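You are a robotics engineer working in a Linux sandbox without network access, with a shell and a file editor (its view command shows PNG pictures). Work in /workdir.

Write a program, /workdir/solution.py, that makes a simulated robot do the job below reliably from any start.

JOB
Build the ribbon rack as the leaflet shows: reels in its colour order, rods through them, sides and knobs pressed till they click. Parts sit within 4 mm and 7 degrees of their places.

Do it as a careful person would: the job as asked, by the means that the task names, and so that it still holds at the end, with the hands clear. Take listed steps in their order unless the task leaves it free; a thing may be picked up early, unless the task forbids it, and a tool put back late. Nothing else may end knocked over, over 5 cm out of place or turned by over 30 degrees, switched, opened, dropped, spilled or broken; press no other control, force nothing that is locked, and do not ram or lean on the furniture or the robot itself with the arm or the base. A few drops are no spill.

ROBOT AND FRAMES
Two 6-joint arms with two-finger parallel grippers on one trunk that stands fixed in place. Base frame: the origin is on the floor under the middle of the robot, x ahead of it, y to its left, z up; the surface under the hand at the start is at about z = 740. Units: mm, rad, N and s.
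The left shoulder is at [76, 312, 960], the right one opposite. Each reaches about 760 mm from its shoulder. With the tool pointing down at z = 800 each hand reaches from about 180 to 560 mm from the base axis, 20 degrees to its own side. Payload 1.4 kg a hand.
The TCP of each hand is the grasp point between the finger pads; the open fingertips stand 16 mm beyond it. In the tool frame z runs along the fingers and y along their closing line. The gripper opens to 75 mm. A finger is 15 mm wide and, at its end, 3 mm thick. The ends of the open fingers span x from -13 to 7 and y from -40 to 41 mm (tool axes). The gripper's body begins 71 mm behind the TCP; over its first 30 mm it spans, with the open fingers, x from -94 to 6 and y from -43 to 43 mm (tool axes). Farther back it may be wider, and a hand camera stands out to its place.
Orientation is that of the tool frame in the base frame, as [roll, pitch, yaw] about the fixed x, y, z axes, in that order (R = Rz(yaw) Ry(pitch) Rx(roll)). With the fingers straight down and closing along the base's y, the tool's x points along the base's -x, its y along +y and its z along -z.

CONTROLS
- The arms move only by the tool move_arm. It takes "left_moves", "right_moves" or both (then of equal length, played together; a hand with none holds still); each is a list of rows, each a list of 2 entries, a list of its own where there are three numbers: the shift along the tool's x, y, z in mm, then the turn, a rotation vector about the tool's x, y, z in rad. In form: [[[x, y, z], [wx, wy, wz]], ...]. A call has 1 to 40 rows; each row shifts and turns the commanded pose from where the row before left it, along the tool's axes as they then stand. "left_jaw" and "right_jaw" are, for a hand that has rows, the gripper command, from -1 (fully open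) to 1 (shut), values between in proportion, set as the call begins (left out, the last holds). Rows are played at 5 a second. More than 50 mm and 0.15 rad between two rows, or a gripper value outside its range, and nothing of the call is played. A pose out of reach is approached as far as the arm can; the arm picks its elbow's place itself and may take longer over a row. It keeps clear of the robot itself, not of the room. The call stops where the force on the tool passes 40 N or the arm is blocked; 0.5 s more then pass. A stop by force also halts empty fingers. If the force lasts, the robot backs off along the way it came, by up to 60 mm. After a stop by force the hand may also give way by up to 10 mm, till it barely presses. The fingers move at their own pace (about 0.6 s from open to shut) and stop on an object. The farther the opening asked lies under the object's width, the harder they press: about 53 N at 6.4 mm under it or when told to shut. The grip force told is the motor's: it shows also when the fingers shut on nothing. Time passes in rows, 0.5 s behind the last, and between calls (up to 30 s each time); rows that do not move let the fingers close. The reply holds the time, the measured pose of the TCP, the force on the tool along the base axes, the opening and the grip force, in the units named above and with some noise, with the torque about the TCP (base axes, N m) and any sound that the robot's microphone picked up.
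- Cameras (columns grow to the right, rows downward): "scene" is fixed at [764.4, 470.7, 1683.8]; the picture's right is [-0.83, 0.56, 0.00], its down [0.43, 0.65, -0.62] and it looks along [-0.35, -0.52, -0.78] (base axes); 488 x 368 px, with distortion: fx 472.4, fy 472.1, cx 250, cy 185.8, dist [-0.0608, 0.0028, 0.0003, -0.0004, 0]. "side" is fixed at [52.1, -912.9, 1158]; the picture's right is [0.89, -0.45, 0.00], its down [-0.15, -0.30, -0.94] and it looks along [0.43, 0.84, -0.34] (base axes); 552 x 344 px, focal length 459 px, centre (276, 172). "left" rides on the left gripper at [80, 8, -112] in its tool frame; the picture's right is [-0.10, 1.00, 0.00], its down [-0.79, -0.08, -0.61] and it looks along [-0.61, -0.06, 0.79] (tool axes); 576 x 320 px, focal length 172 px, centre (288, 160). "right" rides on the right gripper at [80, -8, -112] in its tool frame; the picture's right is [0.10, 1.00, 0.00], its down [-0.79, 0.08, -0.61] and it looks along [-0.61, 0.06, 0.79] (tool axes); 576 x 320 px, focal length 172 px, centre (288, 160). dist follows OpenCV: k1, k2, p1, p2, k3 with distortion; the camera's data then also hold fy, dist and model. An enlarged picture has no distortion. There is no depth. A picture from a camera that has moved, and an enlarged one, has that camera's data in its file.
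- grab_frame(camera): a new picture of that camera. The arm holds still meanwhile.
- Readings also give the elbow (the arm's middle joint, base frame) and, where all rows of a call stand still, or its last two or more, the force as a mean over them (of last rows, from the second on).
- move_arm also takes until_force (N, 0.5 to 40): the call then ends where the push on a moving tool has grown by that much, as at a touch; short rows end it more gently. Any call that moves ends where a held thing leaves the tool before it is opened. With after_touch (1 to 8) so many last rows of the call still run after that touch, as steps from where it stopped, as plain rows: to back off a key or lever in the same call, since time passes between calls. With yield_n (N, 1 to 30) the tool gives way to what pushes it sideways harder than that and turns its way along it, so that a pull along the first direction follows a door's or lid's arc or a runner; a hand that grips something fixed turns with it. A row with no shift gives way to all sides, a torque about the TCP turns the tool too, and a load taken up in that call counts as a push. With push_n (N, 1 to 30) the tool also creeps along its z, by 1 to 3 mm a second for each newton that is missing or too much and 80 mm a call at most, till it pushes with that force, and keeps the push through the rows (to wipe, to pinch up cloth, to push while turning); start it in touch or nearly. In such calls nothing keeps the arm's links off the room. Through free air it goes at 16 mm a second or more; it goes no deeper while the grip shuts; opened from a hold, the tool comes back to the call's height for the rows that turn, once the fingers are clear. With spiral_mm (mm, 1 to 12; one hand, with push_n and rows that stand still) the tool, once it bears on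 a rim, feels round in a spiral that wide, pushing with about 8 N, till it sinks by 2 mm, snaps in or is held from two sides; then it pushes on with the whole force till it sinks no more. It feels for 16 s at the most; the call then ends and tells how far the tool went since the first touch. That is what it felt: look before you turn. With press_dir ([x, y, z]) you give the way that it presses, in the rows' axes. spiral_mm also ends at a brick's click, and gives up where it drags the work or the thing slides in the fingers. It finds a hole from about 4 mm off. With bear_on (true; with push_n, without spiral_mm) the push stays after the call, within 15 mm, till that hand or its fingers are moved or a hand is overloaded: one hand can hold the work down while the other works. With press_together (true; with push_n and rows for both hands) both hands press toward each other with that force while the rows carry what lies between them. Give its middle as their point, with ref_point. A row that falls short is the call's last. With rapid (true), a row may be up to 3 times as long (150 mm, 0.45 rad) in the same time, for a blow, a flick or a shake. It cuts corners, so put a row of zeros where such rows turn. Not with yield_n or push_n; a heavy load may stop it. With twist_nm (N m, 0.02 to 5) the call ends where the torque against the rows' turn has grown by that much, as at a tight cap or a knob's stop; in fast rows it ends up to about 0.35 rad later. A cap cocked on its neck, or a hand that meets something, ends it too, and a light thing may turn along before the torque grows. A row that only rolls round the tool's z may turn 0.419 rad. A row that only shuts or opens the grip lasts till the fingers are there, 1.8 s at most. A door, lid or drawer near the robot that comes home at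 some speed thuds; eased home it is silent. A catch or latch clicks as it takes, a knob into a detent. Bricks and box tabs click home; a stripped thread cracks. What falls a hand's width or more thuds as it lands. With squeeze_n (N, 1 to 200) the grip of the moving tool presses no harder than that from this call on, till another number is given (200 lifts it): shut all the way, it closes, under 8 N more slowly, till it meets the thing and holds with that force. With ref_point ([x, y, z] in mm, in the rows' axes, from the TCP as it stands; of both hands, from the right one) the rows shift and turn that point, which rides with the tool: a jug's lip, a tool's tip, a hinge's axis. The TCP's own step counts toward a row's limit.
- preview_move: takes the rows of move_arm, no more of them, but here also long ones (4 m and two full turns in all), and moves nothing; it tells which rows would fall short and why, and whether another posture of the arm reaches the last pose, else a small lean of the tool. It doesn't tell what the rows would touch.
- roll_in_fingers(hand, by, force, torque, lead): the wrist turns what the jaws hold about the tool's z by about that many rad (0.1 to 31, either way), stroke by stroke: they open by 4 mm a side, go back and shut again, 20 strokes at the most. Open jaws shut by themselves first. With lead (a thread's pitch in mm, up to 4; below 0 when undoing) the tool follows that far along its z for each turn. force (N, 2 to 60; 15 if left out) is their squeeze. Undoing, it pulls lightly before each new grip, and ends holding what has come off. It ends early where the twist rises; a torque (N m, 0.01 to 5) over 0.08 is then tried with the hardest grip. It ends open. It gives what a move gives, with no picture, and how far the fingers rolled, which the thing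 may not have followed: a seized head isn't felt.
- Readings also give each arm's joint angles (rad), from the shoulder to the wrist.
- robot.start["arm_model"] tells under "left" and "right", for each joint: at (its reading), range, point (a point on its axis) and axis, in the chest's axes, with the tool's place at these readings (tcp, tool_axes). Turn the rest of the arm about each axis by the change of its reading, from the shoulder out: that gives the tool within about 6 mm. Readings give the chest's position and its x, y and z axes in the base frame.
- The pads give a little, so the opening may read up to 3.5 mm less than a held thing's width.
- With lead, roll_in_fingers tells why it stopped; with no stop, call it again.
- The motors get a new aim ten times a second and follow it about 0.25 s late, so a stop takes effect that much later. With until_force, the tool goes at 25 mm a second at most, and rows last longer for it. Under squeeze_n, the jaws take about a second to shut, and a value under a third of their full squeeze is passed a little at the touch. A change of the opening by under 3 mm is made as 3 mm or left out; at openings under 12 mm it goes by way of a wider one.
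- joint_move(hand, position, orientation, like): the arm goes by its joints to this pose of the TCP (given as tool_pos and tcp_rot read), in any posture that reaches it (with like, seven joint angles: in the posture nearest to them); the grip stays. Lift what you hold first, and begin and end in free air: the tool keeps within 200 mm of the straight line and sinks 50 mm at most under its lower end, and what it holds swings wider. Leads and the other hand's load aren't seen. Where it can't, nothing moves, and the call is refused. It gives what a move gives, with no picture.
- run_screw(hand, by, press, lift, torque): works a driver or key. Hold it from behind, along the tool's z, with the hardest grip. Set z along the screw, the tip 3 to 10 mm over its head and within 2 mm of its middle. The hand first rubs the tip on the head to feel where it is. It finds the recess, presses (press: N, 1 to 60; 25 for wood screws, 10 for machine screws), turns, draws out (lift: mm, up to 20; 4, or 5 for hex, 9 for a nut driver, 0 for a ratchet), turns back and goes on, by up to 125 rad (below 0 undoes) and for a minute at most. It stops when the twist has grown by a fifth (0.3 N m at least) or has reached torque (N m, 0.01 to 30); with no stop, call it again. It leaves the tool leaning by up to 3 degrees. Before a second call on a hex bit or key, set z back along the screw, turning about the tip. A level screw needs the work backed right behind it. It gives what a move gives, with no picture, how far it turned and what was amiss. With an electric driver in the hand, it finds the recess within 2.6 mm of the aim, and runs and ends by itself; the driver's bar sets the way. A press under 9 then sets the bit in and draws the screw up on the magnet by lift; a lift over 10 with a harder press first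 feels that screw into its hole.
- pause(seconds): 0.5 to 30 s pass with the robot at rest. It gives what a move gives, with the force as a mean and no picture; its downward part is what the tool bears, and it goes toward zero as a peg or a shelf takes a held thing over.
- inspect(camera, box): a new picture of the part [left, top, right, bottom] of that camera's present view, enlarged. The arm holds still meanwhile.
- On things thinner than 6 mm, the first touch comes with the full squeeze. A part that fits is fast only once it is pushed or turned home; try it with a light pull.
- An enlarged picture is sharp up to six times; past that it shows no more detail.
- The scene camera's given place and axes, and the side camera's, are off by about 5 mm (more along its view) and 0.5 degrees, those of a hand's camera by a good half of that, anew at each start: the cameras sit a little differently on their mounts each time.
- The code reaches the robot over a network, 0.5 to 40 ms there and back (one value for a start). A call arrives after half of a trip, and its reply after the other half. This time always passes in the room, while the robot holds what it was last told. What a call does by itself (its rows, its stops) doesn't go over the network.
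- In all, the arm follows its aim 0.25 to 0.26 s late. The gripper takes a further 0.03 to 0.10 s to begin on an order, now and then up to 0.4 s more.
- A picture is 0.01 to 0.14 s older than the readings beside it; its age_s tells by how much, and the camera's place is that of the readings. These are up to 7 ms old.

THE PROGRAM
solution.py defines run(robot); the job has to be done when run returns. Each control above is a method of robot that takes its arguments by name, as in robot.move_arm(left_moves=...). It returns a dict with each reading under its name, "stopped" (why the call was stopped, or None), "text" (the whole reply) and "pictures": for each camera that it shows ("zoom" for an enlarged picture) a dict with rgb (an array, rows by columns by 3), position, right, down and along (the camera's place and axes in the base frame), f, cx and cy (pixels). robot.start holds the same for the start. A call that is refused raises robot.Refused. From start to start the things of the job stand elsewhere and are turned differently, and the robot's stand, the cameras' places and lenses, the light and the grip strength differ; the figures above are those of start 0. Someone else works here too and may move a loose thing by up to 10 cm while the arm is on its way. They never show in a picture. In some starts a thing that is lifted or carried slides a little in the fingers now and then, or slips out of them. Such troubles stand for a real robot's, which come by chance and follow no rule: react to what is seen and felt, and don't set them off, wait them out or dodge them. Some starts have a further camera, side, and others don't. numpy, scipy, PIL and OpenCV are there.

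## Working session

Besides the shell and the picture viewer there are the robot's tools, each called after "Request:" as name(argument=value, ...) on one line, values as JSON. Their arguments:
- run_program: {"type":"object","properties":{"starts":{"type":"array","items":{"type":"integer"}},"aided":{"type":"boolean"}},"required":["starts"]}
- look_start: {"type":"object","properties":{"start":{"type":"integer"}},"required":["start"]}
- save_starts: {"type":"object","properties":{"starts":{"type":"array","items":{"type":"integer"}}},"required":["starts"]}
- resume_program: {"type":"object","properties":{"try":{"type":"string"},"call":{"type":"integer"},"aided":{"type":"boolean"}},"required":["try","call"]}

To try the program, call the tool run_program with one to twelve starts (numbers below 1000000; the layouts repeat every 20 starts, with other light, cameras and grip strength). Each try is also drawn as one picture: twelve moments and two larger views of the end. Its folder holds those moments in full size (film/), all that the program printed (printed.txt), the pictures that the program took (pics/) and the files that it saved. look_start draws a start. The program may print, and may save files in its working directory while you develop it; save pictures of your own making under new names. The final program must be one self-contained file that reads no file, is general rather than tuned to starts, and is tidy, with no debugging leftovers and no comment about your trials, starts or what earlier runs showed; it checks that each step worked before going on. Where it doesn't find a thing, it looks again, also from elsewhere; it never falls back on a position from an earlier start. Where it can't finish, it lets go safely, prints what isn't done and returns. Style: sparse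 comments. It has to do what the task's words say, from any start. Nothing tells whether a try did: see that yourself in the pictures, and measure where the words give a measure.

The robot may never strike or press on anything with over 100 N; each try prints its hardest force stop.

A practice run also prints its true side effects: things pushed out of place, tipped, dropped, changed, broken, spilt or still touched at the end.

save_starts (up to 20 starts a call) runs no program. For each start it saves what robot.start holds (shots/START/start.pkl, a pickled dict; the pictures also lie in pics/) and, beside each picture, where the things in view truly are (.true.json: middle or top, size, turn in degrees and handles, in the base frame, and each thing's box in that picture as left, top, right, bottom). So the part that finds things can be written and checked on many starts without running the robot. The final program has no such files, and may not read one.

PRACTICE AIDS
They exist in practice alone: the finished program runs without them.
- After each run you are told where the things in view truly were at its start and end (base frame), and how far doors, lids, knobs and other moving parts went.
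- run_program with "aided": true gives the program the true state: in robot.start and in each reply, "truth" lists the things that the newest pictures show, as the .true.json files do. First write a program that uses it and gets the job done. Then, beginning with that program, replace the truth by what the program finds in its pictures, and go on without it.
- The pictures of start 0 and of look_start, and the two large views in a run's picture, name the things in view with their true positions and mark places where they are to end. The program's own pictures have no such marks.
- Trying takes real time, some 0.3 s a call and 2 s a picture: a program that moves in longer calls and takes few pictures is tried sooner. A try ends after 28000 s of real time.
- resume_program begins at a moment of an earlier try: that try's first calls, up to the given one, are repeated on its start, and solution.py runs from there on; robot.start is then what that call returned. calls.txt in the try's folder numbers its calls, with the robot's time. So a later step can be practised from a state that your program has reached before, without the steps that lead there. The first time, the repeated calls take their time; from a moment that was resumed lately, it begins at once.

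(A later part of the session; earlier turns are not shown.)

```bash
cd /workdir; cat src/g_cell.py src/h_plan.py
```

```text
MAT_HEIGHT, WIDEST = 750, 75
DOWN = turn(EY, 180)
STEADY = spread((1, 1, 0.02), (0.0003, 0.0003, 0.012))


def ease(n):
    return (1 - np.cos(np.pi * np.arange(1, n + 1) / n)) / 2


class Cell:
    """The robot and what it knows of the kit, all in the kit's frame."""

    def __init__(self, robot):
        self.robot, self.parts, self.built, self.clicks = robot, kit_bodies(), [], 0
        self.base = self.parts["base"]
        self.kit, eye = self.find_kit()
        self.scene = Eye(eye)
        self.arms = [Arm(name, robot.start, self.kit) for name in ("left", "right")]
        easel = [(x, y, z) for x, z in ((200, -10), (340, 250), (480, 250), (480, -10)) for y in (-350, 350)]
        self.keep_out = [Body("leaflet", [hull(easel, WHITE, edges=False)], pose()),
                         Body("trunk", [box((-150, 180), (-450, 450), (790, 885), PLASTIC, edges=False),
                                        box((-150, 60), (-60, 60), (885, 1500), PLASTIC, edges=False)], inv(self.kit))]

    def find_kit(self):
        picture = self.robot.start["pictures"]["scene"]
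        for _ in range(3):
            kit, eye, score = find_kit(picture, list(self.parts.values()), MAT_HEIGHT)
            if score > 0.45:
                return kit, eye
            picture = self.robot.grab_frame(camera="scene")["pictures"]["scene"]
        raise Snag("the kit is not in sight")

    def other(self, arm):
        return self.arms[arm is self.arms[0]]

    def call(self, control, **settings):
        reply = getattr(self.robot, control)(**settings)
        self.clicks += any(word in line for line in reply["text"].splitlines() if "heard" in line for word in ("snap", "click"))
        for arm in self.arms:
            arm.read(reply)
            if arm.load:
                arm.load.T = arm.tool @ arm.grip
        return reply

    # Seeing

    def picture(self, camera, eye, at=None, zoom=1):
        if zoom == 1:
            return View(self.robot.grab_frame(camera=camera)["pictures"][camera], eye)
        whole = View(self.robot.start["pictures"][camera], eye)
        half = np.rint(whole.size / zoom / 2)
        middle = np.rint(np.clip(whole.project(at)[0], half, whole.size - half))
        box = [int(v) for v in np.r_[middle - half, middle + half]]
        return View(self.robot.inspect(camera=camera, box=box)["pictures"]["zoom"], eye)

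    def scenery(self):
        return list(self.parts.values()) + [b for arm in self.arms for b in arm.hand() + arm.limb()[:2]]

    def view_from(self, arm, at=None, zoom=1):
        """A picture from the hand, with the camera's true place found from the things that it shows."""
        eye = Eye(arm.tool @ arm.mount)
        view, bodies = self.picture(arm.name, eye, at, zoom), self.scenery()
        riding = arm.hand() + ([arm.load] if arm.load else [])
        anchors = [b for b in self.parts.values() if all(b is not a.load for a in self.arms)]
        doubt = np.sqrt(np.diag(arm.doubt()))
        for wide in (2 * doubt[3:].max() + doubt[:3].max() / 150, 0.15):
            if wide * view.f > 6:
                locate(view, bodies, anchors, min(wide, 0.16), riding)
            sets, _ = fit([view], bodies, anchors, {eye: spread(5, 0.03)}, WIDE, dict.fromkeys(riding, eye))
            if agreement(sets)[0] > 0.4:
                return view
        self.call("pause", seconds=0.5)
        raise Snag(f"the {arm.name} hand does not know its way")

    def look(self, arm, loose=(), at=None, zoom=1, both=False):
        """Learn from the hand's camera, or from both, where the hands and the `loose` bodies (body -> information) are.

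        Returns how well the pictures bear out each of these bodies.
        """
        loose, views = dict(loose), {arm: self.view_from(arm, at, zoom)}
        if both:
            other = self.other(arm)
            views[other] = self.view_from(other, at, np.clip(norm(apply(other.tool, other.mount[:3, 3]) - at) / 100, 1, 6))
        riding = {b: self.base for b in self.built}
        for a, view in views.items():
            riding.update(dict.fromkeys(a.fingers + [a.palm] + ([a.load] if a.load else []), view.eye))
        wanted = [self.parts["mat"], self.base, *(b for b in self.built if b.kind == "side"), *loose]
        bodies = list(self.parts.values()) + [b for a in self.arms for b in a.fingers + [a.palm] + a.links[:2]]
        free = {**{v.eye: spread(3, 0.02) for v in views.values()}, self.base: STEADY, **loose}
        sets, C = fit(list(views.values()), bodies, wanted, free, WIDE, riding)
        for a, view in views.items():
            if a.load:
                a.grip = a.mount @ inv(view.eye.T) @ a.load.T
            a.learn(view.eye.T, C[view.eye])
            if a.load:
                a.load.T = a.tool @ a.grip
        return {body: agreement(sets, [body])[0] for body in loose}

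    def seat_camera(self, arm):
        """Find how the camera truly sits on the hand, from the fingers that it sees."""
        information = spread(4, 0.003)
        backdrop = Body("backdrop", [box((-5e3, 5e3), (-5e3, 5e3), (300, 400), (190, 190, 190), edges=False)], pose())
        for opening in (30, WIDEST):
            self.jaws(arm, opening)
            eye = Eye(arm.mount)
            view = self.picture(arm.name, eye, (0, 0, -10), 2)
            sets, C = fit([view], arm.hand(pose()) + [backdrop], arm.fingers, {eye: information}, ((20, (12, 8)),) + WIDE)
            if agreement(sets)[0] > 0.3:
                arm.mount, information = eye.T, np.linalg.inv(C[eye] + np.diag([0.3] * 3 + [0.002] * 3) ** 2)

    # Moving

    def play(self, aims, free=True, **settings):
        """Play joint commands (arm -> rows of angles), in as many rows and calls as the robot needs."""
        strides = [(np.linalg.norm(arm.rows(a), axis=2) / (46, 0.14)).max(1) for arm, a in aims.items()]
        cuts = np.max(strides, 0).astype(int) + 1
        aims = {arm: np.vstack([np.linspace(p, q, n + 1)[1:] for p, q, n in zip(np.vstack([arm.aim, a]), a, cuts)])
                for arm, a in aims.items()}
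        for i in range(0, cuts.sum(), 40):
            reply = self.call("move_arm", **{arm.name + "_moves": arm.rows(a[i:i + 40]).tolist() for arm, a in aims.items()}, **settings)
            for arm, a in aims.items():
                arm.aim = a[i:i + 40][-1]
            if reply["stopped"] or "out of reach" in reply["text"]:
                for arm in aims:
                    self.relax(arm)
                raise Snag("a move was cut short: " + str(reply["stopped"] or "out of reach"))
        for arm in aims:
            arm.note_drag() if free else arm.note_touch()
        return reply

    def relax(self, arm):
        """Tell the arm to be where it is, which also makes its command known again."""
        T = self.kit @ arm.chain.forward(arm.q)[0]
        arm.aim = arm.q.copy()
        self.call("joint_move", hand=arm.name, position=T[:3, 3].tolist(),
                  orientation=Rotation.from_matrix(T[:3, :3]).as_euler("xyz").tolist(),
                  like=np.insert(arm.q, 2, 0).tolist())

    def jaws(self, arm, opening, squeeze=200, rows=3):
        self.play({arm: np.array([arm.aim] * rows)}, False, squeeze_n=squeeze,
                  **{arm.name + "_jaw": float(np.clip(1 - 2 * opening / WIDEST, -1, 1))})

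    def line(self, arm, stops, pace):
        """Postures that lead the tool straight from stop to stop, at `pace` mm a row."""
        poses = []
        for a, b in zip([arm.tool, *stops], stops):
            d = gap(a, b)
            poses.append(nudged(a, ease(int(max(norm(d[:3]), 120 * norm(d[3:])) * 1.4 / pace) + 2)[:, None] * d))
        path, room = arm.inverse(np.concatenate(poses), arm.posture)
        if room.min() < -0.3:
            raise Snag(f"the {arm.name} hand cannot get there")
        return path

    def glide(self, arm, *stops, pace=12, free=True):
        self.play({arm: arm.aims(self.line(arm, stops, pace))}, free)

    def run_up(self, arm, goal, back, free=True):
        """Back off and come in again: joints with friction make no small steps, but they end a run well."""
        (end, start), room = arm.inverse(np.array([goal, nudged(goal, back)]), arm.posture)
        if room.min() < -0.3:
            raise Snag(f"the {arm.name} hand cannot get there")
        lead, miss = start - end, end - arm.posture
        idle = np.abs(lead) < 0.008
        right = idle & (np.abs(miss) < (0.0008, 0.001, 0.001, 0.002, 0.002, 0.004))
        way = np.where(arm.heading == 0, np.sign(miss), arm.heading)
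        share = np.array([1, 1, 0.8, 0.6, 0.4, 0.2, 0])[:, None]
        path = end + np.where(idle, -0.012 * way * np.maximum(share - 0.3, 0) / 0.7, lead * share)
        self.play({arm: arm.aims(np.where(right, arm.posture, path))}, free)

    def settle(self, arm, goal, back, tolerance, point=(0, 0, 0), tries=6):
        """Bring a point of the tool to its place within the tolerance, which is tighter across `back` than along it."""
        for _ in range(tries):
            miss = apply(goal, point) - apply(arm.tool, point)
            along = miss @ unit(back)
            if max(norm(miss - along * unit(back)), abs(along) / 2.5, 50 * norm(gap(arm.tool, goal)[3:])) < tolerance:
                return True
            self.run_up(arm, goal, back)
        return False

    def press(self, pushes, forces=(9, 15, 21, 26, 30)):
        """Push ever harder (arm -> direction and point) till there is a click, then ease off."""
        clicks, free = self.clicks, {arm: arm.aim for arm in pushes}
        newton = {arm: arm.brace(*push) for arm, push in pushes.items()}
        try:
            for force in forces:
                self.play({arm: np.linspace(arm.aim, free[arm] + force * newton[arm], 4)[1:] for arm in pushes}, False)
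                if self.clicks > clicks:
                    break
        except Snag:
            pass
        for _ in range(2):
            self.play({arm: np.linspace(arm.aim, arm.q, 3)[1:] for arm in pushes}, False)
        return self.clicks > clicks

    def obstacles(self, arm, but=()):
        others = [b for b in self.parts.values() if b is not arm.load and b not in but]
        return others + self.keep_out + self.other(arm).hand() + self.other(arm).limb()

    def room_at(self, arm, posture, obstacles, opening=None, limit=20):
        """The gap between the arm with its load and all else."""
        tool = arm.forward(posture)[0]
        moving = arm.hand(tool, opening) + arm.limb(posture)[1:]
        if arm.load:
            arm.load.T = tool @ arm.grip
            moving.append(arm.load)
        least = clearance(moving, obstacles, limit)
        if arm.load:
            arm.load.T = arm.tool @ arm.grip
        return least

    def raised(self, arm, posture, height):
        tool = arm.forward(posture)[0]
        if tool[2, 3] >= height:
            return posture
        inward = unit((arm.chain.point[0] - tool[:3, 3]) * (1, 1, 0))
        up = nudged(tool, (height - tool[2, 3]) * EZ + np.outer((0, 20, 40, 80, -20, -50), inward))
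        postures, room = arm.inverse(up, posture)
        return postures[(room > 0).argmax()]

    def travel(self, arm, end):
        """Go to a posture by the lowest way that keeps clear of everything."""
        obstacles = self.obstacles(arm)
        margin = 9 + 1.5 * np.sqrt(np.diag(arm.doubt())[:3].max())
        ends = [self.room_at(arm, p, obstacles, limit=margin) for p in (arm.posture, end)]
        best = None
        for height in (0, 100, 125, 150, 180, 220, 270):
            stops = [arm.posture, self.raised(arm, arm.posture, height), self.raised(arm, end, height), end]
            path = []
            for a, b in zip(stops, stops[1:]):
                reach = np.abs((b - a) * (500, 500, 400, 300, 300, 250)).max()
                path += list(a + ease(int(reach / 25) + 2)[:, None] * (b - a)) if reach > 1 else []
            if not path:
                return
            points = arm.forward(np.array([arm.posture] + path))[0][:, :3, 3]
            needs = np.minimum(margin, np.min([e - 1.5 + 0.1 * np.linalg.norm(points[1:] - p, axis=1)
                                               for e, p in zip(ends, points[[0, -1]])], 0))
            lack = max(need - self.room_at(arm, p, obstacles, limit=margin) for p, need in zip(path, needs))
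            if best is None or lack < best[0] - 1:
                best = lack, path
            if lack <= 0:
                break
        if best[0] > margin - 3:
            raise Snag(f"the {arm.name} arm has no clear way")
        self.play({arm: arm.aims(best[1])})

    def park(self, arm):
        """Take the arm out of the way, with its camera on the rack."""
        out = 1 if arm.name == "left" else -1
        spot = apply(inv(self.kit), (270, out * 420, 990))
        pitch, roll, yaw = lattice(range(10, 41, 10), range(0, 41, 10), range(0, 61, 15)).T
        tools = pose(spot, self.kit[:3, :3].T) @ turn(EY, -pitch) @ turn(EX, -out * roll) @ turn(EZ, -out * yaw) @ DOWN
        sight = unit((inv(tools @ arm.mount) @ np.r_[self.base.at + 60 * EZ, 1])[:, :3])
        postures, room = arm.inverse(tools)
        aside = np.maximum(np.abs(sight[:, 0]) - 0.5, 0) + np.maximum(sight[:, 1] + 0.15, 0)
        posture = postures[np.argmin(1000 * (aside + np.maximum(0.1 - room, 0)) + np.hypot(pitch, roll) + yaw / 3)]
        if np.abs(posture - arm.posture).max() > 0.3:
            self.travel(arm, posture)
def grasps(spots, yaws, axis, tilts, pads):
    """Tool poses in a part's frame: over each spot, turned and tilted, with that spot at `pads` in the tool's axes."""
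    return [pose(s) @ turn(axis, t) @ turn(EZ, yaw) @ DOWN @ pose(-np.array(p))
            for s in spots for yaw in yaws for t in tilts for p in pads]


class Kind:
    """How parts of one kind are taken.

    `turns` are the rotations under which such a part stays the same; `rough` grasps only serve to move it.
    """

    def __init__(self, width, squeeze, care, turns, holds, rough=()):
        self.width, self.squeeze, self.care, self.turns = width, squeeze, care, np.array(turns)
        self.holds, self.fine, self.round = np.array([*holds, *rough]), len(holds), len(turns) > 4


SPINS, HALVES = turn(EY, np.arange(0, 360, 10)), turn(EZ, [0, 180])
KINDS = dict(
    reel=Kind(54, 20, 2, [s @ h for s in SPINS for h in HALVES], grasps([(0, 0, 0)], [90], EX, range(-49, 50, 7), [(-2, 0, 2)])),
    side=Kind(11.7, 200, 2, HALVES, grasps([(0, 0, 54)], [0], EY, range(-40, 41, 8), [(-2, 0, 0)])),
    rail=Kind(21.5, 200, 1.2, HALVES, grasps([(0, 0, 0)], [90], EX, range(-36, 37, 12), [(-2, 0, 7), (-1, 0, 11)]),
              [turn(EY, roll) @ g for roll in (-28, -14, 0, 14, 28)
               for g in grasps(np.outer((-55, 0, 55), EY), [90], EX, (-24, 0, 24), [(0, 0, 12)])]),
    rod=Kind(21.8, 200, 0.8, SPINS, grasps([(0, 7.7, 0)], [-90], EX, [-45], [(0, 0, 14)]),
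             grasps([(0, 7.7, 0)], [-90, 90], EX, [-25, 0, 25], [(0, 0, 10)])),
    knob=Kind(21.8, 200, 0.8, SPINS, grasps([(0, 0, 0)], [90], EX, [45], [(0, 0, 14)])
              + grasps([(0, 0, 0)], [-90, 90], EX, [-25, 0, 25], [(0, 0, 11)])))


def upright(part, T):
    """The same pose of a round part, spun so that its own z points up."""
    if not KINDS[part.kind].round:
        return T
    return T @ turn(EY, np.degrees(np.arctan2(T[2, 0], T[2, 2])))


class Holds:
    """The ways in which one arm can hold a part at the first of the poses `stops` and take it through the others."""

    def __init__(self, cell, arm, part, stops, spare, fine=False):
        T, way = stops[0], np.array(stops) @ inv(stops[0])
        self.cell, self.arm, self.part, self.way = cell, arm, part, way
        kind = KINDS[part.kind]
        self.opening = min(kind.width + spare, WIDEST)
        self.tools = upright(part, T) @ kind.turns @ kind.holds[:, None]
        tilt = np.arccos(np.clip(-self.tools[..., 2, 2], -1, 1))
        level = np.abs(self.tools[..., 2, 1])
        self.cost = np.where(tilt < 1.05, (tilt / 0.6) ** 2 + (level / 0.4) ** 2, np.inf)
        self.cost[kind.fine:] += np.inf if fine else 1
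        self.postures = np.zeros(self.cost.shape + (len(way), 6))
        near = None
        for i, offset in enumerate(self.way):
            live = np.isfinite(self.cost)
            if live.any():
                q, room = arm.inverse(offset @ self.tools[live], near if near is None else near[live])
                strain = (np.maximum(1.15 - q[:, 2], 0) / 0.3) ** 2 + (np.maximum(0.2 - room, 0) / 0.15) ** 2
                self.cost[live] += np.where(room > 0, strain / len(way), np.inf)
                self.postures[live, i] = q
            near = self.postures[:, :, i]
        self.checked = {}

    def best(self, hold):
        """Cost and tool pose of the best clear way to use this grasp."""
        if hold not in self.checked:
            arm, found = self.arm, (np.inf, None)
            obstacles = [b for b in self.cell.parts.values() if b is not self.part] + self.cell.keep_out
            for k in np.argsort(self.cost[hold]):
                if self.cost[hold, k] >= found[0]:
                    break
                least = 8
                for offset, posture in zip(self.way, self.postures[hold, k]):
                    if least > 1.5:
                        *fingers, palm = arm.hand(offset @ self.tools[hold, k], self.opening)
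                        least = min(clearance(fingers, obstacles, least), clearance([palm] + arm.limb(posture)[1:], obstacles, least + 7) - 7)
                cost = self.cost[hold, k] + 4 / least if least > 1.5 else np.inf
                found = min(found, (cost, self.tools[hold, k]), key=lambda f: f[0])
            self.checked[hold] = found
        return self.checked[hold]


def best_carry(sources, goals):
    """Of the arms' holds at two places, the cheapest pair with one grasp: cost, arm, tool pose here and there."""
    bounds = [(a.cost[j].min() + b.cost[j].min(), j, a, b) for a, b in zip(sources, goals) for j in range(len(a.cost))]
    best = np.inf, None, None, None
    for bound, j, a, b in sorted(bounds, key=lambda x: x[0]):
        if bound >= best[0]:
            break
        if np.isfinite(b.best(j)[0]) and a.best(j)[0] + b.best(j)[0] < best[0]:
            best = a.best(j)[0] + b.best(j)[0], a.arm, a.best(j)[1], b.best(j)[1]
    return best


SPARE = 12


def lifted(T):
    return nudged(T, np.outer((0, 25, 60), EZ))


def rests(cell, part):
    """Free places where a part may wait to be taken anew, the handiest first."""
    if part.kind == "reel":
        poses = [pose((x, y, 27)) for x, y in CRADLES.values()]
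    elif part.kind == "side":
        poses = [pose((STORE_X, g * 375, 12.5)) for g in (-1, 1)]
    else:
        lying = dict(rod=pose(10.7 * EZ) @ turn(EX, 2.3), knob=pose(10.9 * EZ), rail=pose(5.8 * EZ))[part.kind]
        poses = [pose(p) @ turn(EZ, yaw) @ lying for p in lattice(range(-85, 170, 20), range(-340, 341, 20), [0])
                 for yaw in range(0, 360, 45)]
    poses.sort(key=lambda T: norm(apply(cell.kit, T[:3, 3])[:2] - (400, 0)))
    mat, now = cell.parts["mat"], part.T
    others = [b for b in cell.parts.values() if b not in (part, mat)]
    if part.kind not in ("reel", "side"):
        others.append(Body("blocks", mat.solids[2:], mat.T))
    given = []
    for T in poses:
        x = apply(T, part.skin)[:, 0]
        if MAT_X[0] + 5 < x.min() and x.max() < MAT_X[1] - 5 and all(np.abs(T - G).max() > 45 or T[:3, 0] @ G[:3, 0] < 0.9 for G in given):
            part.T = T
            free = clearance([part], others, 13) >= 13
            part.T = now
            if free:
                given.append(T)
                yield T


def plan_carry(cell, part, stops, arms):
    """The next carry towards the goal: arm, tool pose at the part and at the end, and where the part then is."""
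    sources = [Holds(cell, arm, part, lifted(part.T), SPARE) for arm in cell.arms]
    goals = [Holds(cell, arm, part, stops, 8, True) for arm in cell.arms]
    for holds in goals:
        holds.cost += 0 if holds.arm in arms else np.inf
    cost, *carry = best_carry(sources, goals)
    options = [(cost, carry, None)]
    if cost > 7:
        for T in itertools.islice(rests(cell, part), 150):
            here = [Holds(cell, arm, part, lifted(T), SPARE) for arm in cell.arms]
            second = best_carry(here, goals)[0]
            if np.isfinite(second):
                first, *carry = best_carry(sources, here)
                options.append((max(first, second) + 0.2 * min(first, second) + 3, carry, T))
            if sum(np.isfinite(o[0]) for o in options) > 5:
                break
    cost, carry, T = min(options, key=lambda o: o[0])
    if not np.isfinite(cost):
        raise Snag(f"there is no way to take the {part.name}")
    return (*carry, T)
```

```bash
cd /workdir; cat src/i_job.py src/j_rack.py; cat hooks.py x9.py go.sh build.py devlib.py
```

```text
def tool_spread(tool, shift, turns):
    """Like spread, for a doubt that is told in the tool's axes."""
    R = np.kron(np.eye(2), tool[:3, :3])
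    return R @ spread(shift, turns) @ R.T


RESTING = spread((4, 4, 0.2), (0.01, 0.005, 0.1))


class Handler(Cell):
    """Taking, holding and letting go of parts."""

    def wake(self, arm):
        """Show the arm the kit from well above, so that it learns its own errors."""
        shoulder = arm.chain.point[0]
        for share, height, yaw in ((0, 200, 0), (0.5, 150, 50)):
            spot = np.array([0, np.clip(shoulder[1] * (1 - share), -330, 330), height])
            bearing = np.degrees(np.arctan2(*(spot - shoulder)[1::-1]))
            posture, room = arm.inverse(pose(spot) @ turn(EZ, bearing) @ turn(EY, -15) @ turn(EZ, yaw * np.sign(shoulder[1])) @ DOWN)
            self.travel(arm, posture)
            if not share:
                self.seat_camera(arm)
            self.look(arm)
        self.park(arm)

    def hover(self, arm, tool, way=EZ, least=40):
        """Travel to the first roomy pose on the way back from `tool`."""
        obstacles, options = self.obstacles(arm), []
        for back in range(least, 125, 12):
            posture, room = arm.inverse(nudged(tool, back * way))
            if room > -0.05:
                options.append((self.room_at(arm, posture, obstacles, limit=12), -back, posture))
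                if options[-1][0] >= 12:
                    break
        if not options:
            raise Snag(f"the {arm.name} hand cannot get there")
        self.travel(arm, max(options, key=lambda o: o[:2])[2])

    def look_at(self, arm, part, zoom=1):
        before = part.T
        seen = self.look(arm, {part: RESTING}, part.at, zoom)[part]
        if KINDS[part.kind].round:
            part.T = pose(part.at, swing(before[:3, 1], part.T[:3, 1]) @ before[:3, :3])
        return seen

    def pick(self, arm, part, tool):
        kind, grip = KINDS[part.kind], inv(tool) @ part.T
        self.jaws(arm, min(kind.width + SPARE, WIDEST))
        self.hover(arm, tool)
        if self.look_at(arm, part) < 0.3:
            raise Snag(f"the {part.name} is not where it was")
        near = max(18, self.room_above(arm, part, part.T @ inv(grip)))
        self.glide(arm, nudged(part.T @ inv(grip), near * EZ))
        self.look_at(arm, part, 2)
        self.settle(arm, nudged(part.T @ inv(grip), near * EZ), 10 * EZ, 2.5)
        tool = part.T @ inv(grip)
        self.glide(arm, nudged(tool, 1 * EZ), pace=8)
        self.settle(arm, tool, 10 * EZ, kind.care, tries=3)
        self.grasp(arm, part)
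        self.look_at(arm, part, 2)
        arm.load, arm.grip = part, inv(arm.tool) @ part.T
        self.glide(arm, nudged(arm.tool, 50 * EZ))

    def grasp(self, arm, part):
        kind = KINDS[part.kind]
        self.jaws(arm, 0, kind.squeeze, 6)
        if not kind.width - 4 < arm.opening < kind.width + 4:
            raise Snag(f"the grip on the {part.name} missed")

    def room_above(self, arm, part, tool):
        """How far above the grasp the fingers are clear of the part, wherever it may stand between them."""
        for height in range(5, 60, 4):
            if clearance(arm.hand(nudged(tool, height * EZ), 0)[:2], [part], 3) >= 3:
                break
        return height

    def look_held(self, arm, at, zoom=2, both=False, turns=(0.01, 0.05, 0.01)):
        part = arm.load
        before = arm.grip
        seen = self.look(arm, {part: tool_spread(arm.tool, (1, 0.3, 1), turns)}, at, zoom, both)[part]
        if KINDS[part.kind].round:
            arm.grip = pose(arm.grip[:3, 3], swing(before[:3, 1], arm.grip[:3, 1]) @ before[:3, :3])
        return seen

    def holding(self, arm, tool, T):
        """The pose nearest to `tool` in which the hand has its load at T."""
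        kind, now = KINDS[arm.load.kind], (tool @ arm.grip)[:3, :3]
        if kind.round:
            way = np.sign(now[:, 1] @ T[:3, 1]) if arm.load.kind == "reel" else 1
            return pose(T[:3, 3], swing(now[:, 1], way * T[:3, 1]) @ now) @ inv(arm.grip)
        return max(T @ kind.turns, key=lambda S: np.trace(S[:3, :3].T @ now)) @ inv(arm.grip)

    def release(self, arm, back=55 * EZ):
        part, arm.load = arm.load, None
        self.jaws(arm, min(KINDS[part.kind].width + 10, WIDEST))
        self.glide(arm, nudged(arm.tool, back))

    def put_down(self, arm, tool, T):
        part = arm.load
        self.hover(arm, self.holding(arm, tool, T), least=30)
        self.look_held(arm, part.at, 1)
        self.glide(arm, self.holding(arm, tool, nudged(T, 10 * EZ)), pace=8)
        self.look_held(arm, part.at, 1)
        self.settle(arm, self.holding(arm, tool, nudged(T, 10 * EZ)), 10 * EZ, 1.5, arm.grip[:3, 3])
        self.glide(arm, self.holding(arm, tool, nudged(T, -2 * EZ)), pace=4, free=False)
        self.look_held(arm, part.at, 1)
        self.release(arm)
STIR = np.array([(0, 0), (0, 1), (1, 0), (-1, 0), (0, -1), (1, 1.5), (-1, 1.5), (1.5, -1.5), (-1.5, -1.5), (0, 2.5), (0, -2.5)])


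def reel_pose(place, lean, y, z):
    """A reel that leans by so many degrees, the foot of its low flange `y` from the pocket's wall and `z` over the floor."""
    return place @ pose((0, y - 11.7, z - 27)) @ turn(EX, lean) @ pose((0, 10.7, 27))


def side_pose(place, tip, lean, x, y, z):
    """A side that is tipped and leans inward, the low corner of its tenon that far from the slot's inner corner."""
    out = np.sign(place[1, 3])
    return place @ pose((x - 40.6, out * (y - 6.3), z)) @ turn(EY, -tip) @ turn(EX, out * lean) @ pose((40, out * 5.85, 12.3))


def rail_pose(place, roll, x, y, z, yaw=0):
    """The rail rolled about its underside, which is that far from the pegs' tops."""
    return place @ pose((x, y, z + 4.6)) @ turn(EZ, yaw) @ turn(EY, -roll) @ pose(5.75 * EZ)


class Builder(Handler):
    def in_rack(self, part, point=(0, 0, 0)):
        return apply(inv(self.base.T) @ part.T, point)

    def set_reel(self, arm, goal, place):
        """Dip one flange into the pocket, slide it up to the wall and stand the reel up."""
        part, up = arm.load, unit((0, -0.25, 1))

        def at(*how):
            return goal(reel_pose(place, *how))

        self.hover(arm, at(14, 1, 15), up, 30)
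        self.look_held(arm, part.at - 25 * EZ, 1)
        self.glide(arm, at(14, 2, 15), pace=8)
        self.look_held(arm, part.at - 10 * EZ)
        self.settle(arm, at(14, 2, 15), 10 * up, 1.8, arm.grip[:3, 3])
        self.glide(arm, at(14, 4.5, 4.5), at(14, -1.5, 4), at(7, -1, 1.5), at(0, 0, 0), pace=3, free=False)
        self.look_held(arm, part.at - 10 * EZ)
        if part.at[2] > AXLE + 5.5:
            raise Snag(f"the {part.name} reel does not go in")
        self.release(arm)

    def set_side(self, arm, goal, place):
        """Slide one corner of the tenon along the pockets' wall into the slot and up to its end, level it and press."""
        part, out = arm.load, np.sign(place[1, 3])

        def at(*how):
            return goal(side_pose(place, *how))

        def corners():
            self.look_held(arm, apply(self.base.T @ place, 35 * EZ), 1, True)
            return np.array(sorted(self.in_rack(part, [(-40, 0, -12.3), (40, 0, -12.3)]).tolist())) - place[:3, 3]

        self.hover(arm, at(0, 0, 0, 6, 0))
        corners()
        self.glide(arm, at(7, 2.5, 4, 4, 10), pace=8)
        corners()
        for push in (5, 7, 3, 9):
            self.glide(arm, at(7, 2.5, 4, 3, 4), at(7, 2.5, 4, -push, 4), pace=3, free=False)
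            corners()
            self.glide(arm, at(7, 2.5, 4, -push, 2), at(7, 2.5, 4, -push / 2, -6), pace=2.5, free=False)
            if corners()[0, 2] < -1.5:
                break
            self.glide(arm, at(7, 2.5, 4, 1, 4), pace=4, free=False)
        else:
            raise Snag(f"the {part.name} does not find its slot")
        self.glide(arm, at(7, 0.5, 3, 0.4, -6), at(7, 0.5, -4, 0.4, -6), pace=2.5, free=False)
        corners()
        self.glide(arm, at(0, 0, -2, 0.4, -7), at(0, 0, 0.6, 0.4, -12.3), pace=3, free=False)
        if corners()[:, 2].max() > -3:
            raise Snag(f"the {part.name} does not go into its slot")
        if not self.press({arm: (-EZ, apply(self.base.T @ place, 50 * EZ))}):
            raise Snag(f"the {part.name} does not click")
        self.release(arm)

    def set_rod(self, arm, goal, place):
        """Feed the rod in by steps too short to shove the rack, and stir its tip where it catches."""
        part, tip = arm.load, (0, -148, 0)

        def at(y, aside=(0, 0)):
            return goal(place @ pose((aside[0], y, aside[1])))

        def left_to_go(zoom, **how):
            self.look_held(arm, apply(self.base.T, place[:3, 3]), zoom, True, **how)
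            return self.in_rack(part)[1] - place[1, 3]

        self.hover(arm, at(175), least=20)
        left_to_go(1)
        self.glide(arm, at(162, (0, 1)), pace=8)
        for aside in STIR[:7] * 1.5 + (0, 1):
            left_to_go(3)
            self.settle(arm, at(153, aside), 8 * EY, 0.9, apply(arm.grip, tip), 3)
            left_to_go(3)
            self.glide(arm, at(151, aside), at(141, aside), pace=3, free=False)
            y = left_to_go(3)
            if y < 144.5:
                break
            self.glide(arm, at(158, aside), pace=5, free=False)
        else:
            raise Snag(f"the {part.name} does not find its hole")
        stalls = 0
        while y > 1.2:
            step = 9 if stalls or 20 < y < 34 else min(24, y - 30) if y > 34 else 20
            stir = [at(y + 1, STIR[stalls])] if stalls else []
            self.glide(arm, *stir, at(max(y - step, -3), STIR[stalls]), pace=5, free=False)
            y, before = left_to_go(2, turns=0.002), y
            stalls = stalls + 1 if before - y < min(step, before) / 2 else 0
            if stalls == len(STIR) or stalls > 1 and y < 3:
                break
        if y > 3:
            raise Snag(f"the {part.name} sticks")
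        self.release(arm, (0, 40, 25))

    def set_knob(self, arm, goal, place, rod, backer, hold):
        part = arm.load

        def at(y):
            return goal(place @ pose(-y * EY))

        self.hover(arm, at(45), least=20)
        self.look_held(arm, part.at, 1)
        self.glide(arm, at(28), pace=8)
        self.look_held(arm, part.at, 2)
        self.jaws(backer, 34)
        self.hover(backer, hold, unit((0, 1, 1)), 30)
        self.look(backer, {rod: spread((0.3, 4, 0.3), 0.003)}, rod.at, 1)
        self.glide(backer, nudged(hold, (0, 12, 12)), pace=8)
        self.look(backer, {rod: spread((0.3, 4, 0.3), 0.003)}, rod.at, 2)
        self.glide(backer, hold, pace=4, free=False)
        self.grasp(backer, rod)
        self.look_held(arm, part.at, 2)
        self.settle(arm, at(20), -10 * EY, 0.7, arm.grip[:3, 3])
        self.look_held(arm, part.at, 2)
        for y in (10, 0):
            self.glide(arm, at(y), pace=3, free=False)
            self.look_held(arm, part.at, 2)
        way = self.base.T[:3, 1]
        clicked = self.press({arm: (way, part.at), backer: (-way, rod.at)})
        self.look_held(arm, part.at, 2)
        if not clicked:
            raise Snag(f"the {part.name} does not click")
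        self.release(arm, (0, -40, 25))
        self.jaws(backer, 34)
        self.glide(backer, nudged(backer.tool, (0, 40, 25)))

    def set_rail(self, arm, goal, place):
        part = arm.load

        def at(*how):
            return goal(rail_pose(place, *how))

        def see():
            self.look_held(arm, apply(self.base.T, place[:3, 3]), 1, True)

        self.hover(arm, at(0, 0, 0, 0), least=30)
        see()
        self.glide(arm, at(20, -2.5, 0, 8), pace=8)
        see()
        self.settle(arm, at(20, -2.5, 0, 8), 10 * EZ, 0.8, arm.grip[:3, 3])
        self.glide(arm, at(20, -2.5, 0, -2), pace=3, free=False)
        see()
        self.glide(arm, at(20, 3, 0, -4), pace=2, free=False)
        see()
        self.glide(arm, at(0, 1, 0, -6), pace=3, free=False)
        see()
        self.glide(arm, at(0, 0, 0, -11), pace=3, free=False)
        see()
        self.release(arm)

    def fetch(self, part, stops, arms):
        """Take the part in a grasp that serves for all these poses, by way of a rest if need be."""
        while True:
            arm, here, there, rest = plan_carry(self, part, [self.base.T @ T for T in stops], arms)
            self.park(self.other(arm))
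            self.pick(arm, part, here)
            if rest is None:
                return arm, lambda T: self.holding(arm, there, self.base.T @ T)
            self.put_down(arm, there, rest)
import os, pickle, time, traceback
np.set_printoptions(suppress=True, linewidth=200, precision=1, floatmode="fixed")
LOG = open("log.txt", "w"); SPENT = {}; N = dict(call=0, pic=0, depth=0)
def say(*a): print("  " * N["depth"] + " ".join(str(x) for x in a), file=LOG, flush=True)
class Counted:
    def __init__(self, robot): self.robot, self.start, self.Refused = robot, robot.start, robot.Refused
    def __getattr__(self, name):
        def f(**kw):
            N["call"] += 1
            t0 = time.time(); r = getattr(self.robot, name)(**kw); SPENT[name] = SPENT.get(name, 0) + time.time() - t0; N["t"] = r.get("t", N.get("t"))
            N["reply"] = r
            extra = [l for l in r["text"].split("\n") if l and not l.startswith(("t:", "left_", "right_", "chest", "left joints", "right joints"))]
            if name not in ("inspect", "grab_frame") and extra: say("#%d" % N["call"], name, "|".join(extra)[:420])
            return r
        return f
def overlay(view, E):
    im = cv2.resize(view.rgb, None, fx=2, fy=2, interpolation=cv2.INTER_CUBIC)
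    if len(E.uv):
        X, r, w, J = E.residuals(1.5)
        for p, t, ww, rg in zip(view.project(X)[0], E.tangent, w, E.ridge):
            q = (p + 0.5) * 2 - 0.5
            cv2.line(im, tuple(((q - 2 * t) * 16).astype(int)), tuple(((q + 2 * t) * 16).astype(int)), ((0, 255, 255) if rg else (0, 255, 0)) if ww > 0.3 else (255, 0, 0), 1, cv2.LINE_AA, 4)
    return im
def six(d): return "%s %s" % (d[:3], np.degrees(d[3:]))
def wrap(cls, name, fn):
    if hasattr(cls, name):
        old = getattr(cls, name); setattr(cls, name, lambda self, *a, **k: fn(old, self, *a, **k))
_fit = fit
def fit(views, *a, **k):
    out = _fit(views, *a, **k); N["last"] = views[0], out[0]; return out
def shot(tag):
    N["pic"] += 1; os.makedirs("ov", exist_ok=True); view, sets = N["last"]
    for E, k in zip(sets, ("", "b", "c")): cv2.imwrite("ov/%03d%s.jpg" % (N["pic"], k), overlay(E.view, E)[..., ::-1])
    return "%s p%d ag %.2f" % (tag, N["pic"], agreement(sets)[0])
def h_look(old, self, arm, loose=(), *a, **k):
    T0 = arm.tool; B0 = {b: (arm.grip if b is arm.load else b.T) for b in [*dict(loose), self.base]}
    try: seen = old(self, arm, loose, *a, **k)
    finally: tag = shot("look " + arm.name[0])
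    say(tag, "d%.1f" % norm(T0[:3, 3] - arm.tool[:3, 3]), *["| %s %.2f%s" % (b.name, seen.get(b, 0), " at %s r %s" % (self.in_rack(b) if b is arm.load else b.at, lean(b)) + (" tip %s" % self.in_rack(b, (0, -148, 0)) if b.kind == "rod" and b is arm.load else "") + (" slip %.1f" % np.degrees(gap(T, arm.grip)[4]) if b is arm.load else "")) for b, T in B0.items() if b.name != "base" or norm(b.at - T[:3, 3]) > 1])
    return seen
def h_move(name):
    def f(old, self, arm, goal, *a, **k):
        c = N["call"]; r = old(self, arm, goal, *a, **k); goal = a[-1] if a and name == "glide" else goal
        say(name, "x%d" % (N["call"] - c), "miss", six(gap(goal, arm.tool))) if N["call"] > c else 0; return r
    return f
def h_step(name):
    def f(old, self, *a, **k):
        say("#%d" % N["call"], name, *[getattr(x, "name") for x in a if hasattr(x, "name")]); N["depth"] += 1
        try: return old(self, *a, **k)
        except Snag as e: say("SNAG", e); raise
        finally: N["depth"] -= 1
    return f
def h_seat(old, self, arm):
    m = arm.mount; old(self, arm); say(shot("mount"), six(gap(m, arm.mount)))
def h_jaws(old, self, arm, *a, **k):
    old(self, arm, *a, **k); a[0] or say("jaws", arm.name[0], arm.opening)
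wrap(Builder, "look", h_look); wrap(Builder, "seat_camera", h_seat); wrap(Builder, "jaws", h_jaws)
for n in ("glide", "settle"): wrap(Builder, n, h_move(n))
for n in dir(Builder):
    if n in ("wake", "pick", "put_down", "search", "recover") or n.startswith(("set_", "press")): wrap(Builder, n, h_step(n))
def checkpoint(cell, tag):
    keep = lambda o, skip: {k: v for k, v in vars(o).items() if k not in skip}
    state = dict(arms=[dict(keep(a, ("chain", "fingers", "palm", "links", "load")), load=a.load and a.load.name) for a in cell.arms],
                 parts={n: b.T for n, b in cell.parts.items()}, start=cell.robot.start, built=[b.name for b in cell.built],
                 cell={k: v for k, v in vars(cell).items() if isinstance(v, (np.ndarray, int, float, set))}, scene=cell.scene.T)
    pickle.dump(state, open("ck_%s.pkl" % tag.replace(" ", "_"), "wb")); say("CHECKPOINT", tag, "call", N["call"])
def restore(robot, path):
    state = pickle.load(open(path, "rb")); now = robot.start; robot.start = state["start"]
    cell = Builder(robot); vars(cell).update(state["cell"]); cell.scene.T = state["scene"]
    for n, T in state["parts"].items(): cell.parts[n].T = T
    for a, s in zip(cell.arms, state["arms"]): vars(a).update(s, load=s["load"] and cell.parts[s["load"]])
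    cell.built = [cell.parts[n] for n in state.get("built", RIBBON)]
    return cell
def lean(b):
    R = b.T[:3, :3]
    if b.kind in ("reel", "rod", "knob"): return np.degrees(np.arcsin(np.clip(R[:, 1] * np.sign(R[1, 1]), -1, 1)))[[2, 0]] * (1, -1)
    return np.degrees(rotvec(R if R[0, 0] > 0 else R @ rot(np.pi * EZ)))
def h_play(old, self, aims, free=True, **k):
    try: return old(self, aims, free, **k)
    finally:
        import sys
        if sys._getframe(2).f_code.co_name == "press": say("push", *["%s F %s at %s" % (a.name, a.force, a.tool[:3, 3]) for a in aims])
wrap(Builder, "play", h_play)
def run(robot):
    c = restore(Counted(robot), CK); t0 = time.time(); N["call"] = CALL; c.clicks = 0
    try:
        def done(part, place): part.T = c.base.T @ place; c.built.append(part); checkpoint(c, part.name)
        todo = lambda n: c.parts[n] not in c.built
        for n, g in (("left side", 1), ("right side", -1)):
            if not todo(n): continue
            part, place = c.parts[n], pose((0, g * SIDE_Y, DECK))
            arm, goal = c.fetch(part, [place, side_pose(place, 7, 3, 4, 3, 3), side_pose(place, 0, 0, 0, 4, 50)], c.arms)
            c.look(c.other(arm)); c.set_side(arm, goal, place); done(part, place)
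        for n, x in (("left rod", ROW), ("right rod", -ROW)):
            if not todo(n): continue
            part, place = c.parts[n], pose((x, 66.3, AXLE))
            arm, goal = c.fetch(part, [place @ pose(p) for p in ((0, 0, 0), (0, 80, 0), (0, 165, 0), (0, 175, 20))], c.arms)
            c.look(c.other(arm)); c.set_rod(arm, goal, place); done(part, place)
        for n, r, x in (("right knob", "right rod", -ROW), ("left knob", "left rod", ROW)):
            if not todo(n): continue
            part, place, rod = c.parts[n], pose((x, -77, AXLE)), c.parts[r]
            arm, goal = c.fetch(part, [place @ pose(p) for p in ((0, 0, 0), (0, -25, 0), (0, -45, 20))], c.arms[1:])
            c.set_knob(arm, goal, place, rod, c.arms[0], rod.T @ KINDS["rod"].holds[0]); done(part, place)
        part, place = c.parts["rail"], pose((0, 0, 95.4))
        arm, goal = c.fetch(part, [place, rail_pose(place, 20, -2.5, 0, 3), rail_pose(place, 0, 0, 0, 35)], c.arms)
        c.look(c.other(arm)); c.set_rail(arm, goal, place); done(part, place)
        for a in c.arms: c.park(a)
    except Exception: say(traceback.format_exc())
    print("took", round(time.time() - t0), {k: round(v) for k, v in SPENT.items()}, N.get("t"), N["call"])
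#!/bin/bash
# go.sh script checkpoint call
echo "CK, CALL = '/workdir/runs/$2', $3" > /tmp/ck.py; cd /workdir; python3 build.py z hooks.py /tmp/ck.py $1 && python3 -m pyflakes solution.py 2>/dev/null | grep -v "hooks\|redefinition" | head
import sys, glob
upto = sys.argv[1]; extra = sys.argv[2:]
parts = [open(f).read().strip('\n') for f in sorted(glob.glob('/workdir/src/*.py')) if f.split('/')[-1][0] <= upto]
parts += [open(f).read().strip('\n') for f in extra]
open('/workdir/solution.py', 'w').write('\n\n\n'.join(parts) + '\n')
import dev, pickle, time, sys, glob
globals().update(dev.load())
def draw(view, E, scale=2, colour_by_weight=True, sc=1.5):
    im = cv2.resize(view.rgb, None, fx=scale, fy=scale, interpolation=cv2.INTER_CUBIC)
    if len(E.uv):
        X, r, w, J = E.residuals(sc)
        uv = view.project(X)[0]
        for p, t, ww, rg in zip(uv, E.tangent, w, E.ridge):
            q = (p + 0.5) * scale - 0.5
            c = ((0, 255, 255) if rg else (0, 255, 0)) if ww > 0.3 else (255, 0, 0)
            cv2.line(im, tuple(((q - 2 * t) * 16).astype(int)), tuple(((q + 2 * t) * 16).astype(int)), c, 1, cv2.LINE_AA, 4)
    return im
def tile(ims, cols, out):
    w = max(i.shape[1] for i in ims); h = max(i.shape[0] for i in ims)
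    W = np.zeros((h * ((len(ims) + cols - 1) // cols), w * cols, 3), np.uint8)
    for k, im in enumerate(ims): W[k // cols * h:k // cols * h + im.shape[0], k % cols * w:k % cols * w + im.shape[1]] = im
    cv2.imwrite(out, W[..., ::-1])
```

```bash
cd /workdir; ls runs | tail -5; ls runs/020_start0 runs/020_start0/pics | head -80; cat runs/020_start0/log.txt | cut -c1-220 | head -70
```

```text
016_start0
017_start0
018_start0
019_start0
020_start0
runs/020_start0:
calls.txt
film
film.png
log.txt
ov
pics
printed.txt
solution.py

runs/020_start0/pics:
324_left.json
324_left.png
326_zoom.json
326_zoom.png
333_zoom.json
333_zoom.png
335_right.json
335_right.png
337_left.json
337_left.png
338_zoom.json
338_zoom.png
341_zoom.json
341_zoom.png
342_zoom.json
342_zoom.png
346_zoom.json
346_zoom.png
347_zoom.json
347_zoom.png
349_zoom.json
349_zoom.png
350_zoom.json
350_zoom.png
352_zoom.json
352_zoom.png
353_zoom.json
353_zoom.png
357_zoom.json
357_zoom.png
358_zoom.json
358_zoom.png
360_zoom.json
360_zoom.png
361_zoom.json
361_zoom.png
363_zoom.json
363_zoom.png
364_zoom.json
364_zoom.png
369_zoom.json
369_zoom.png
370_zoom.json
370_zoom.png
372_zoom.json
372_zoom.png
373_zoom.json
373_zoom.png
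375_zoom.json
375_zoom.png
376_zoom.json
376_zoom.png
378_zoom.json
378_zoom.png
379_zoom.json
379_zoom.png
381_zoom.json
381_zoom.png
382_zoom.json
382_zoom.png
384_zoom.json
384_zoom.png
385_zoom.json
385_zoom.png
389_zoom.json
389_zoom.png
390_zoom.json
390_zoom.png
392_zoom.json
#277 pick left left rod
  look l p1 ag 0.78 d1.7 | left rod 0.83 at [-31.8 305.2  19.0] r [ 0.0 89.9]
  glide x1 miss [-2.7  2.1 -2.9] [ 0.7  0.5 -0.2]
  look l p2 ag 0.63 d1.2 | left rod 0.87 at [-30.8 305.3  19.0] r [ -0.0 -89.6]
  settle x1 miss [-1.0  0.2 -1.0] [ 0.1  0.1 -0.1]
  glide x1 miss [-1.1  0.2 -0.5] [ 0.1  0.2 -0.0]
  settle x3 miss [-2.3 -0.0 -0.5] [-0.2  0.4 -0.0]
  jaws l 20.5
  look l p3 ag 0.60 d0.4 | left rod 0.71 at [-31.5 305.5  18.9] r [ 0.0 89.6]
  glide x1 miss [-0.5  1.2 -1.5] [0.1 0.2 0.3]
look r p4 ag 0.80 d1.7
#291 set_rod left
  look l p5 ag 0.67 d1.8 | left rod 0.70 at [ 48.6 240.4  67.8] r [ 2.2 -0.1] tip [48.1 92.5 62.1] slip 1.7
  glide x1 miss [ 1.7 -1.0  2.0] [-0.2 -0.8  0.0]
  look l p6 ag 0.66 d2.0 | left rod 0.68 at [ 48.0 228.9  47.9] r [0.0 0.4] tip [48.7 80.9 47.9] slip -0.0
  settle x3 miss [-0.0 -0.3  0.4] [-0.3 -0.2 -0.1]
  look l p7 ag 0.65 d0.4 | left rod 0.77 at [ 45.0 219.1  46.5] r [ 0.2 -0.2] tip [44.1 71.1 46.0] slip 0.4
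  glide x1 miss [-2.7  6.1 -3.6] [0.8 0.7 0.3]
  look l p8 ag 0.64 d1.7 | left rod 0.68 at [ 43.3 215.1  41.8] r [0.8 0.6] tip [44.6 67.1 39.8] slip -0.4
  glide x1 miss [-2.5 -0.1 -3.5] [ 0.3  0.7 -0.1]
  look l p9 ag 0.63 d2.5 | left rod 0.46 at [ 40.9 222.4  43.8] r [-0.9 -0.2] tip [40.0 74.4 46.3] slip -1.1
  settle x3 miss [ 0.9 -1.9  0.8] [-0.4 -0.2  0.1]
  look l p10 ag 0.66 d0.8 | left rod 0.68 at [ 46.3 218.1  48.5] r [0.5 0.3] tip [46.8 70.1 47.4] slip 0.8
  glide x1 miss [-1.0  6.6 -2.1] [0.6 0.4 0.4]
  look l p11 ag 0.66 d1.2 | left rod 0.72 at [ 44.8 214.9  45.0] r [0.7 0.6] tip [46.2 66.9 43.4] slip -0.3
  glide x1 miss [-0.1 -0.0 -0.5] [0.1 0.0 0.2]
  look l p12 ag 0.65 d1.5 | left rod 0.63 at [ 44.2 222.9  47.6] r [-0.2  0.2] tip [44.3 74.9 48.1] slip -0.1
  settle x3 miss [-0.3 -0.3 -1.3] [ 0.0 -0.0 -0.3]
  look l p13 ag 0.66 d0.6 | left rod 0.65 at [ 46.2 219.4  45.2] r [-0.4 -0.4] tip [44.9 71.4 46.3] slip -0.5
  glide x1 miss [-2.9  6.4 -2.7] [0.8 0.7 0.5]
  look l p14 ag 0.64 d1.3 | left rod 0.68 at [ 44.7 214.9  43.5] r [0.7 0.6] tip [46.1 66.9 41.7] slip -0.3
  glide x1 miss [-0.4 -1.2  1.4] [-0.0 -0.1  0.2]
  look l p15 ag 0.65 d1.4 | left rod 0.66 at [ 45.1 222.2  47.5] r [0.1 0.1] tip [45.1 74.2 47.5] slip 0.1
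  settle x1 miss [-0.3 -0.8  0.2] [-0.1  0.1  0.2]
  look l p16 ag 0.65 d0.4 | left rod 0.74 at [ 43.8 218.8  46.5] r [-0.4  0.1] tip [43.8 70.8 47.6] slip -0.4
  glide x1 miss [-3.0  6.7 -2.5] [0.9 0.7 0.4]
  look l p17 ag 0.64 d1.0 | left rod 0.66 at [ 41.0 215.1  43.1] r [0.7 0.6] tip [42.3 67.1 41.3] slip -0.3
  glide x1 miss [ 2.3 -0.7  1.5] [-0.2 -0.3  0.2]
  look l p18 ag 0.65 d1.3 | left rod 0.63 at [ 45.2 222.4  48.4] r [-0.2  0.2] tip [45.7 74.4 48.9] slip 0.1
  settle x3 miss [-1.1 -1.6  1.1] [-0.3  0.2 -0.1]
  look l p19 ag 0.65 d0.2 | left rod 0.70 at [ 44.0 218.0  45.8] r [0.0 0.1] tip [44.1 70.0 45.9] slip 0.2
  glide x1 miss [-1.5  6.5 -2.3] [0.8 0.5 0.6]
  look l p20 ag 0.64 d1.1 | left rod 0.61 at [ 43.9 214.9  42.0] r [0.4 0.8] tip [46.1 66.9 41.1] slip -0.6
  glide x1 miss [-0.2 -0.8  0.4] [-0.1  0.0  0.2]
  look l p21 ag 0.64 d1.0 | left rod 0.69 at [ 44.1 222.9  45.4] r [-0.2  0.1] tip [44.4 74.9 46.1] slip -0.1
  settle x3 miss [-1.5  0.6 -2.0] [0.1 0.0 0.1]
  look l p22 ag 0.65 d0.5 | left rod 0.63 at [ 45.6 219.8  46.8] r [-0.2  0.2] tip [46.0 71.8 47.5] slip -0.3
  glide x1 miss [ 0.8  6.6 -1.6] [ 0.9 -0.2  0.5]
  look l p23 ag 0.66 d0.9 | left rod 0.62 at [ 47.9 214.9  46.5] r [0.5 0.6] tip [49.6 67.0 45.2] slip -0.6
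  glide x1 miss [ 1.7 -1.4  0.5] [-0.2 -0.5 -0.1]
  look l p24 ag 0.66 d0.8 | left rod 0.60 at [ 47.8 222.1  49.3] r [-0.3 -0.1] tip [47.5 74.1 50.3] slip -0.1
  settle x3 miss [-1.6  0.4 -0.6] [-0.1  0.1 -0.2]
  look l p25 ag 0.66 d0.3 | left rod 0.71 at [ 41.9 219.1  47.5] r [-0.1 -0.3] tip [41.1 71.1 47.9] slip -0.1
  glide x1 miss [-0.5  3.1 -0.8] [0.5 0.3 0.1]
  look l p26 ag 0.65 d0.6 | left rod 0.67 at [ 43.5 210.9  47.5] r [1.0 0.2] tip [44.2 62.9 45.1] slip 0.4
  glide x1 miss [-0.2 -1.2  0.3] [0.1 0.0 0.1]
  SNAG the left rod does not find its hole
Traceback (most recent call last):
  File "solution.py", line 1623, in run
    c.look(c.other(arm)); c.set_rod(arm, goal, place); done(part, place)
                          ~~~~~~~~~^^^^^^^^^^^^^^^^^^
  File "solution.py", line 1547, in <lambda>
    old = getattr(cls, name); setattr(cls, name, lambda self, *a, **k: fn(old, self, *a, **k))
                                                                       ~~^^^^^^^^^^^^^^^^^^^^
  File "solution.py", line 1569, in f
    try: return old(self, *a, **k)
                ~~~^^^^^^^^^^^^^^^
  File "solution.py", line 1440, in set_rod
    raise Snag(f"the {part.name} does not find its hole")
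<run_path>.Snag: the left rod does not find its hole
```

```bash
cd /workdir; python3 mont.py v/m.png 2 0.75 runs/020_start0/ov/007.jpg runs/020_start0/ov/007b.jpg runs/020_start0/ov/008.jpg runs/020_start0/ov/008b.jpg; cat mont.py; python3 -c "
from PIL import Image; print(Image.open('v/m.png').size, Image.open('runs/020_start0/ov/007.jpg').size)"
```

```text
import sys
from PIL import Image
def mont(files, out, cols=3, scale=1.0):
    ims=[Image.open(f).convert('RGB') for f in files]
    ims=[im.resize((int(im.width*scale),int(im.height*scale)),Image.LANCZOS) for im in ims]
    w=max(i.width for i in ims); h=max(i.height for i in ims)
    rows=(len(ims)+cols-1)//cols
    W=Image.new('RGB',(cols*w,rows*h))
    for i,im in enumerate(ims): W.paste(im,((i%cols)*w,(i//cols)*h))
    W.save(out)
if __name__=='__main__':
    mont(sys.argv[4:],sys.argv[1],int(sys.argv[2]),float(sys.argv[3]))
(1728, 960) (1152, 640)
```

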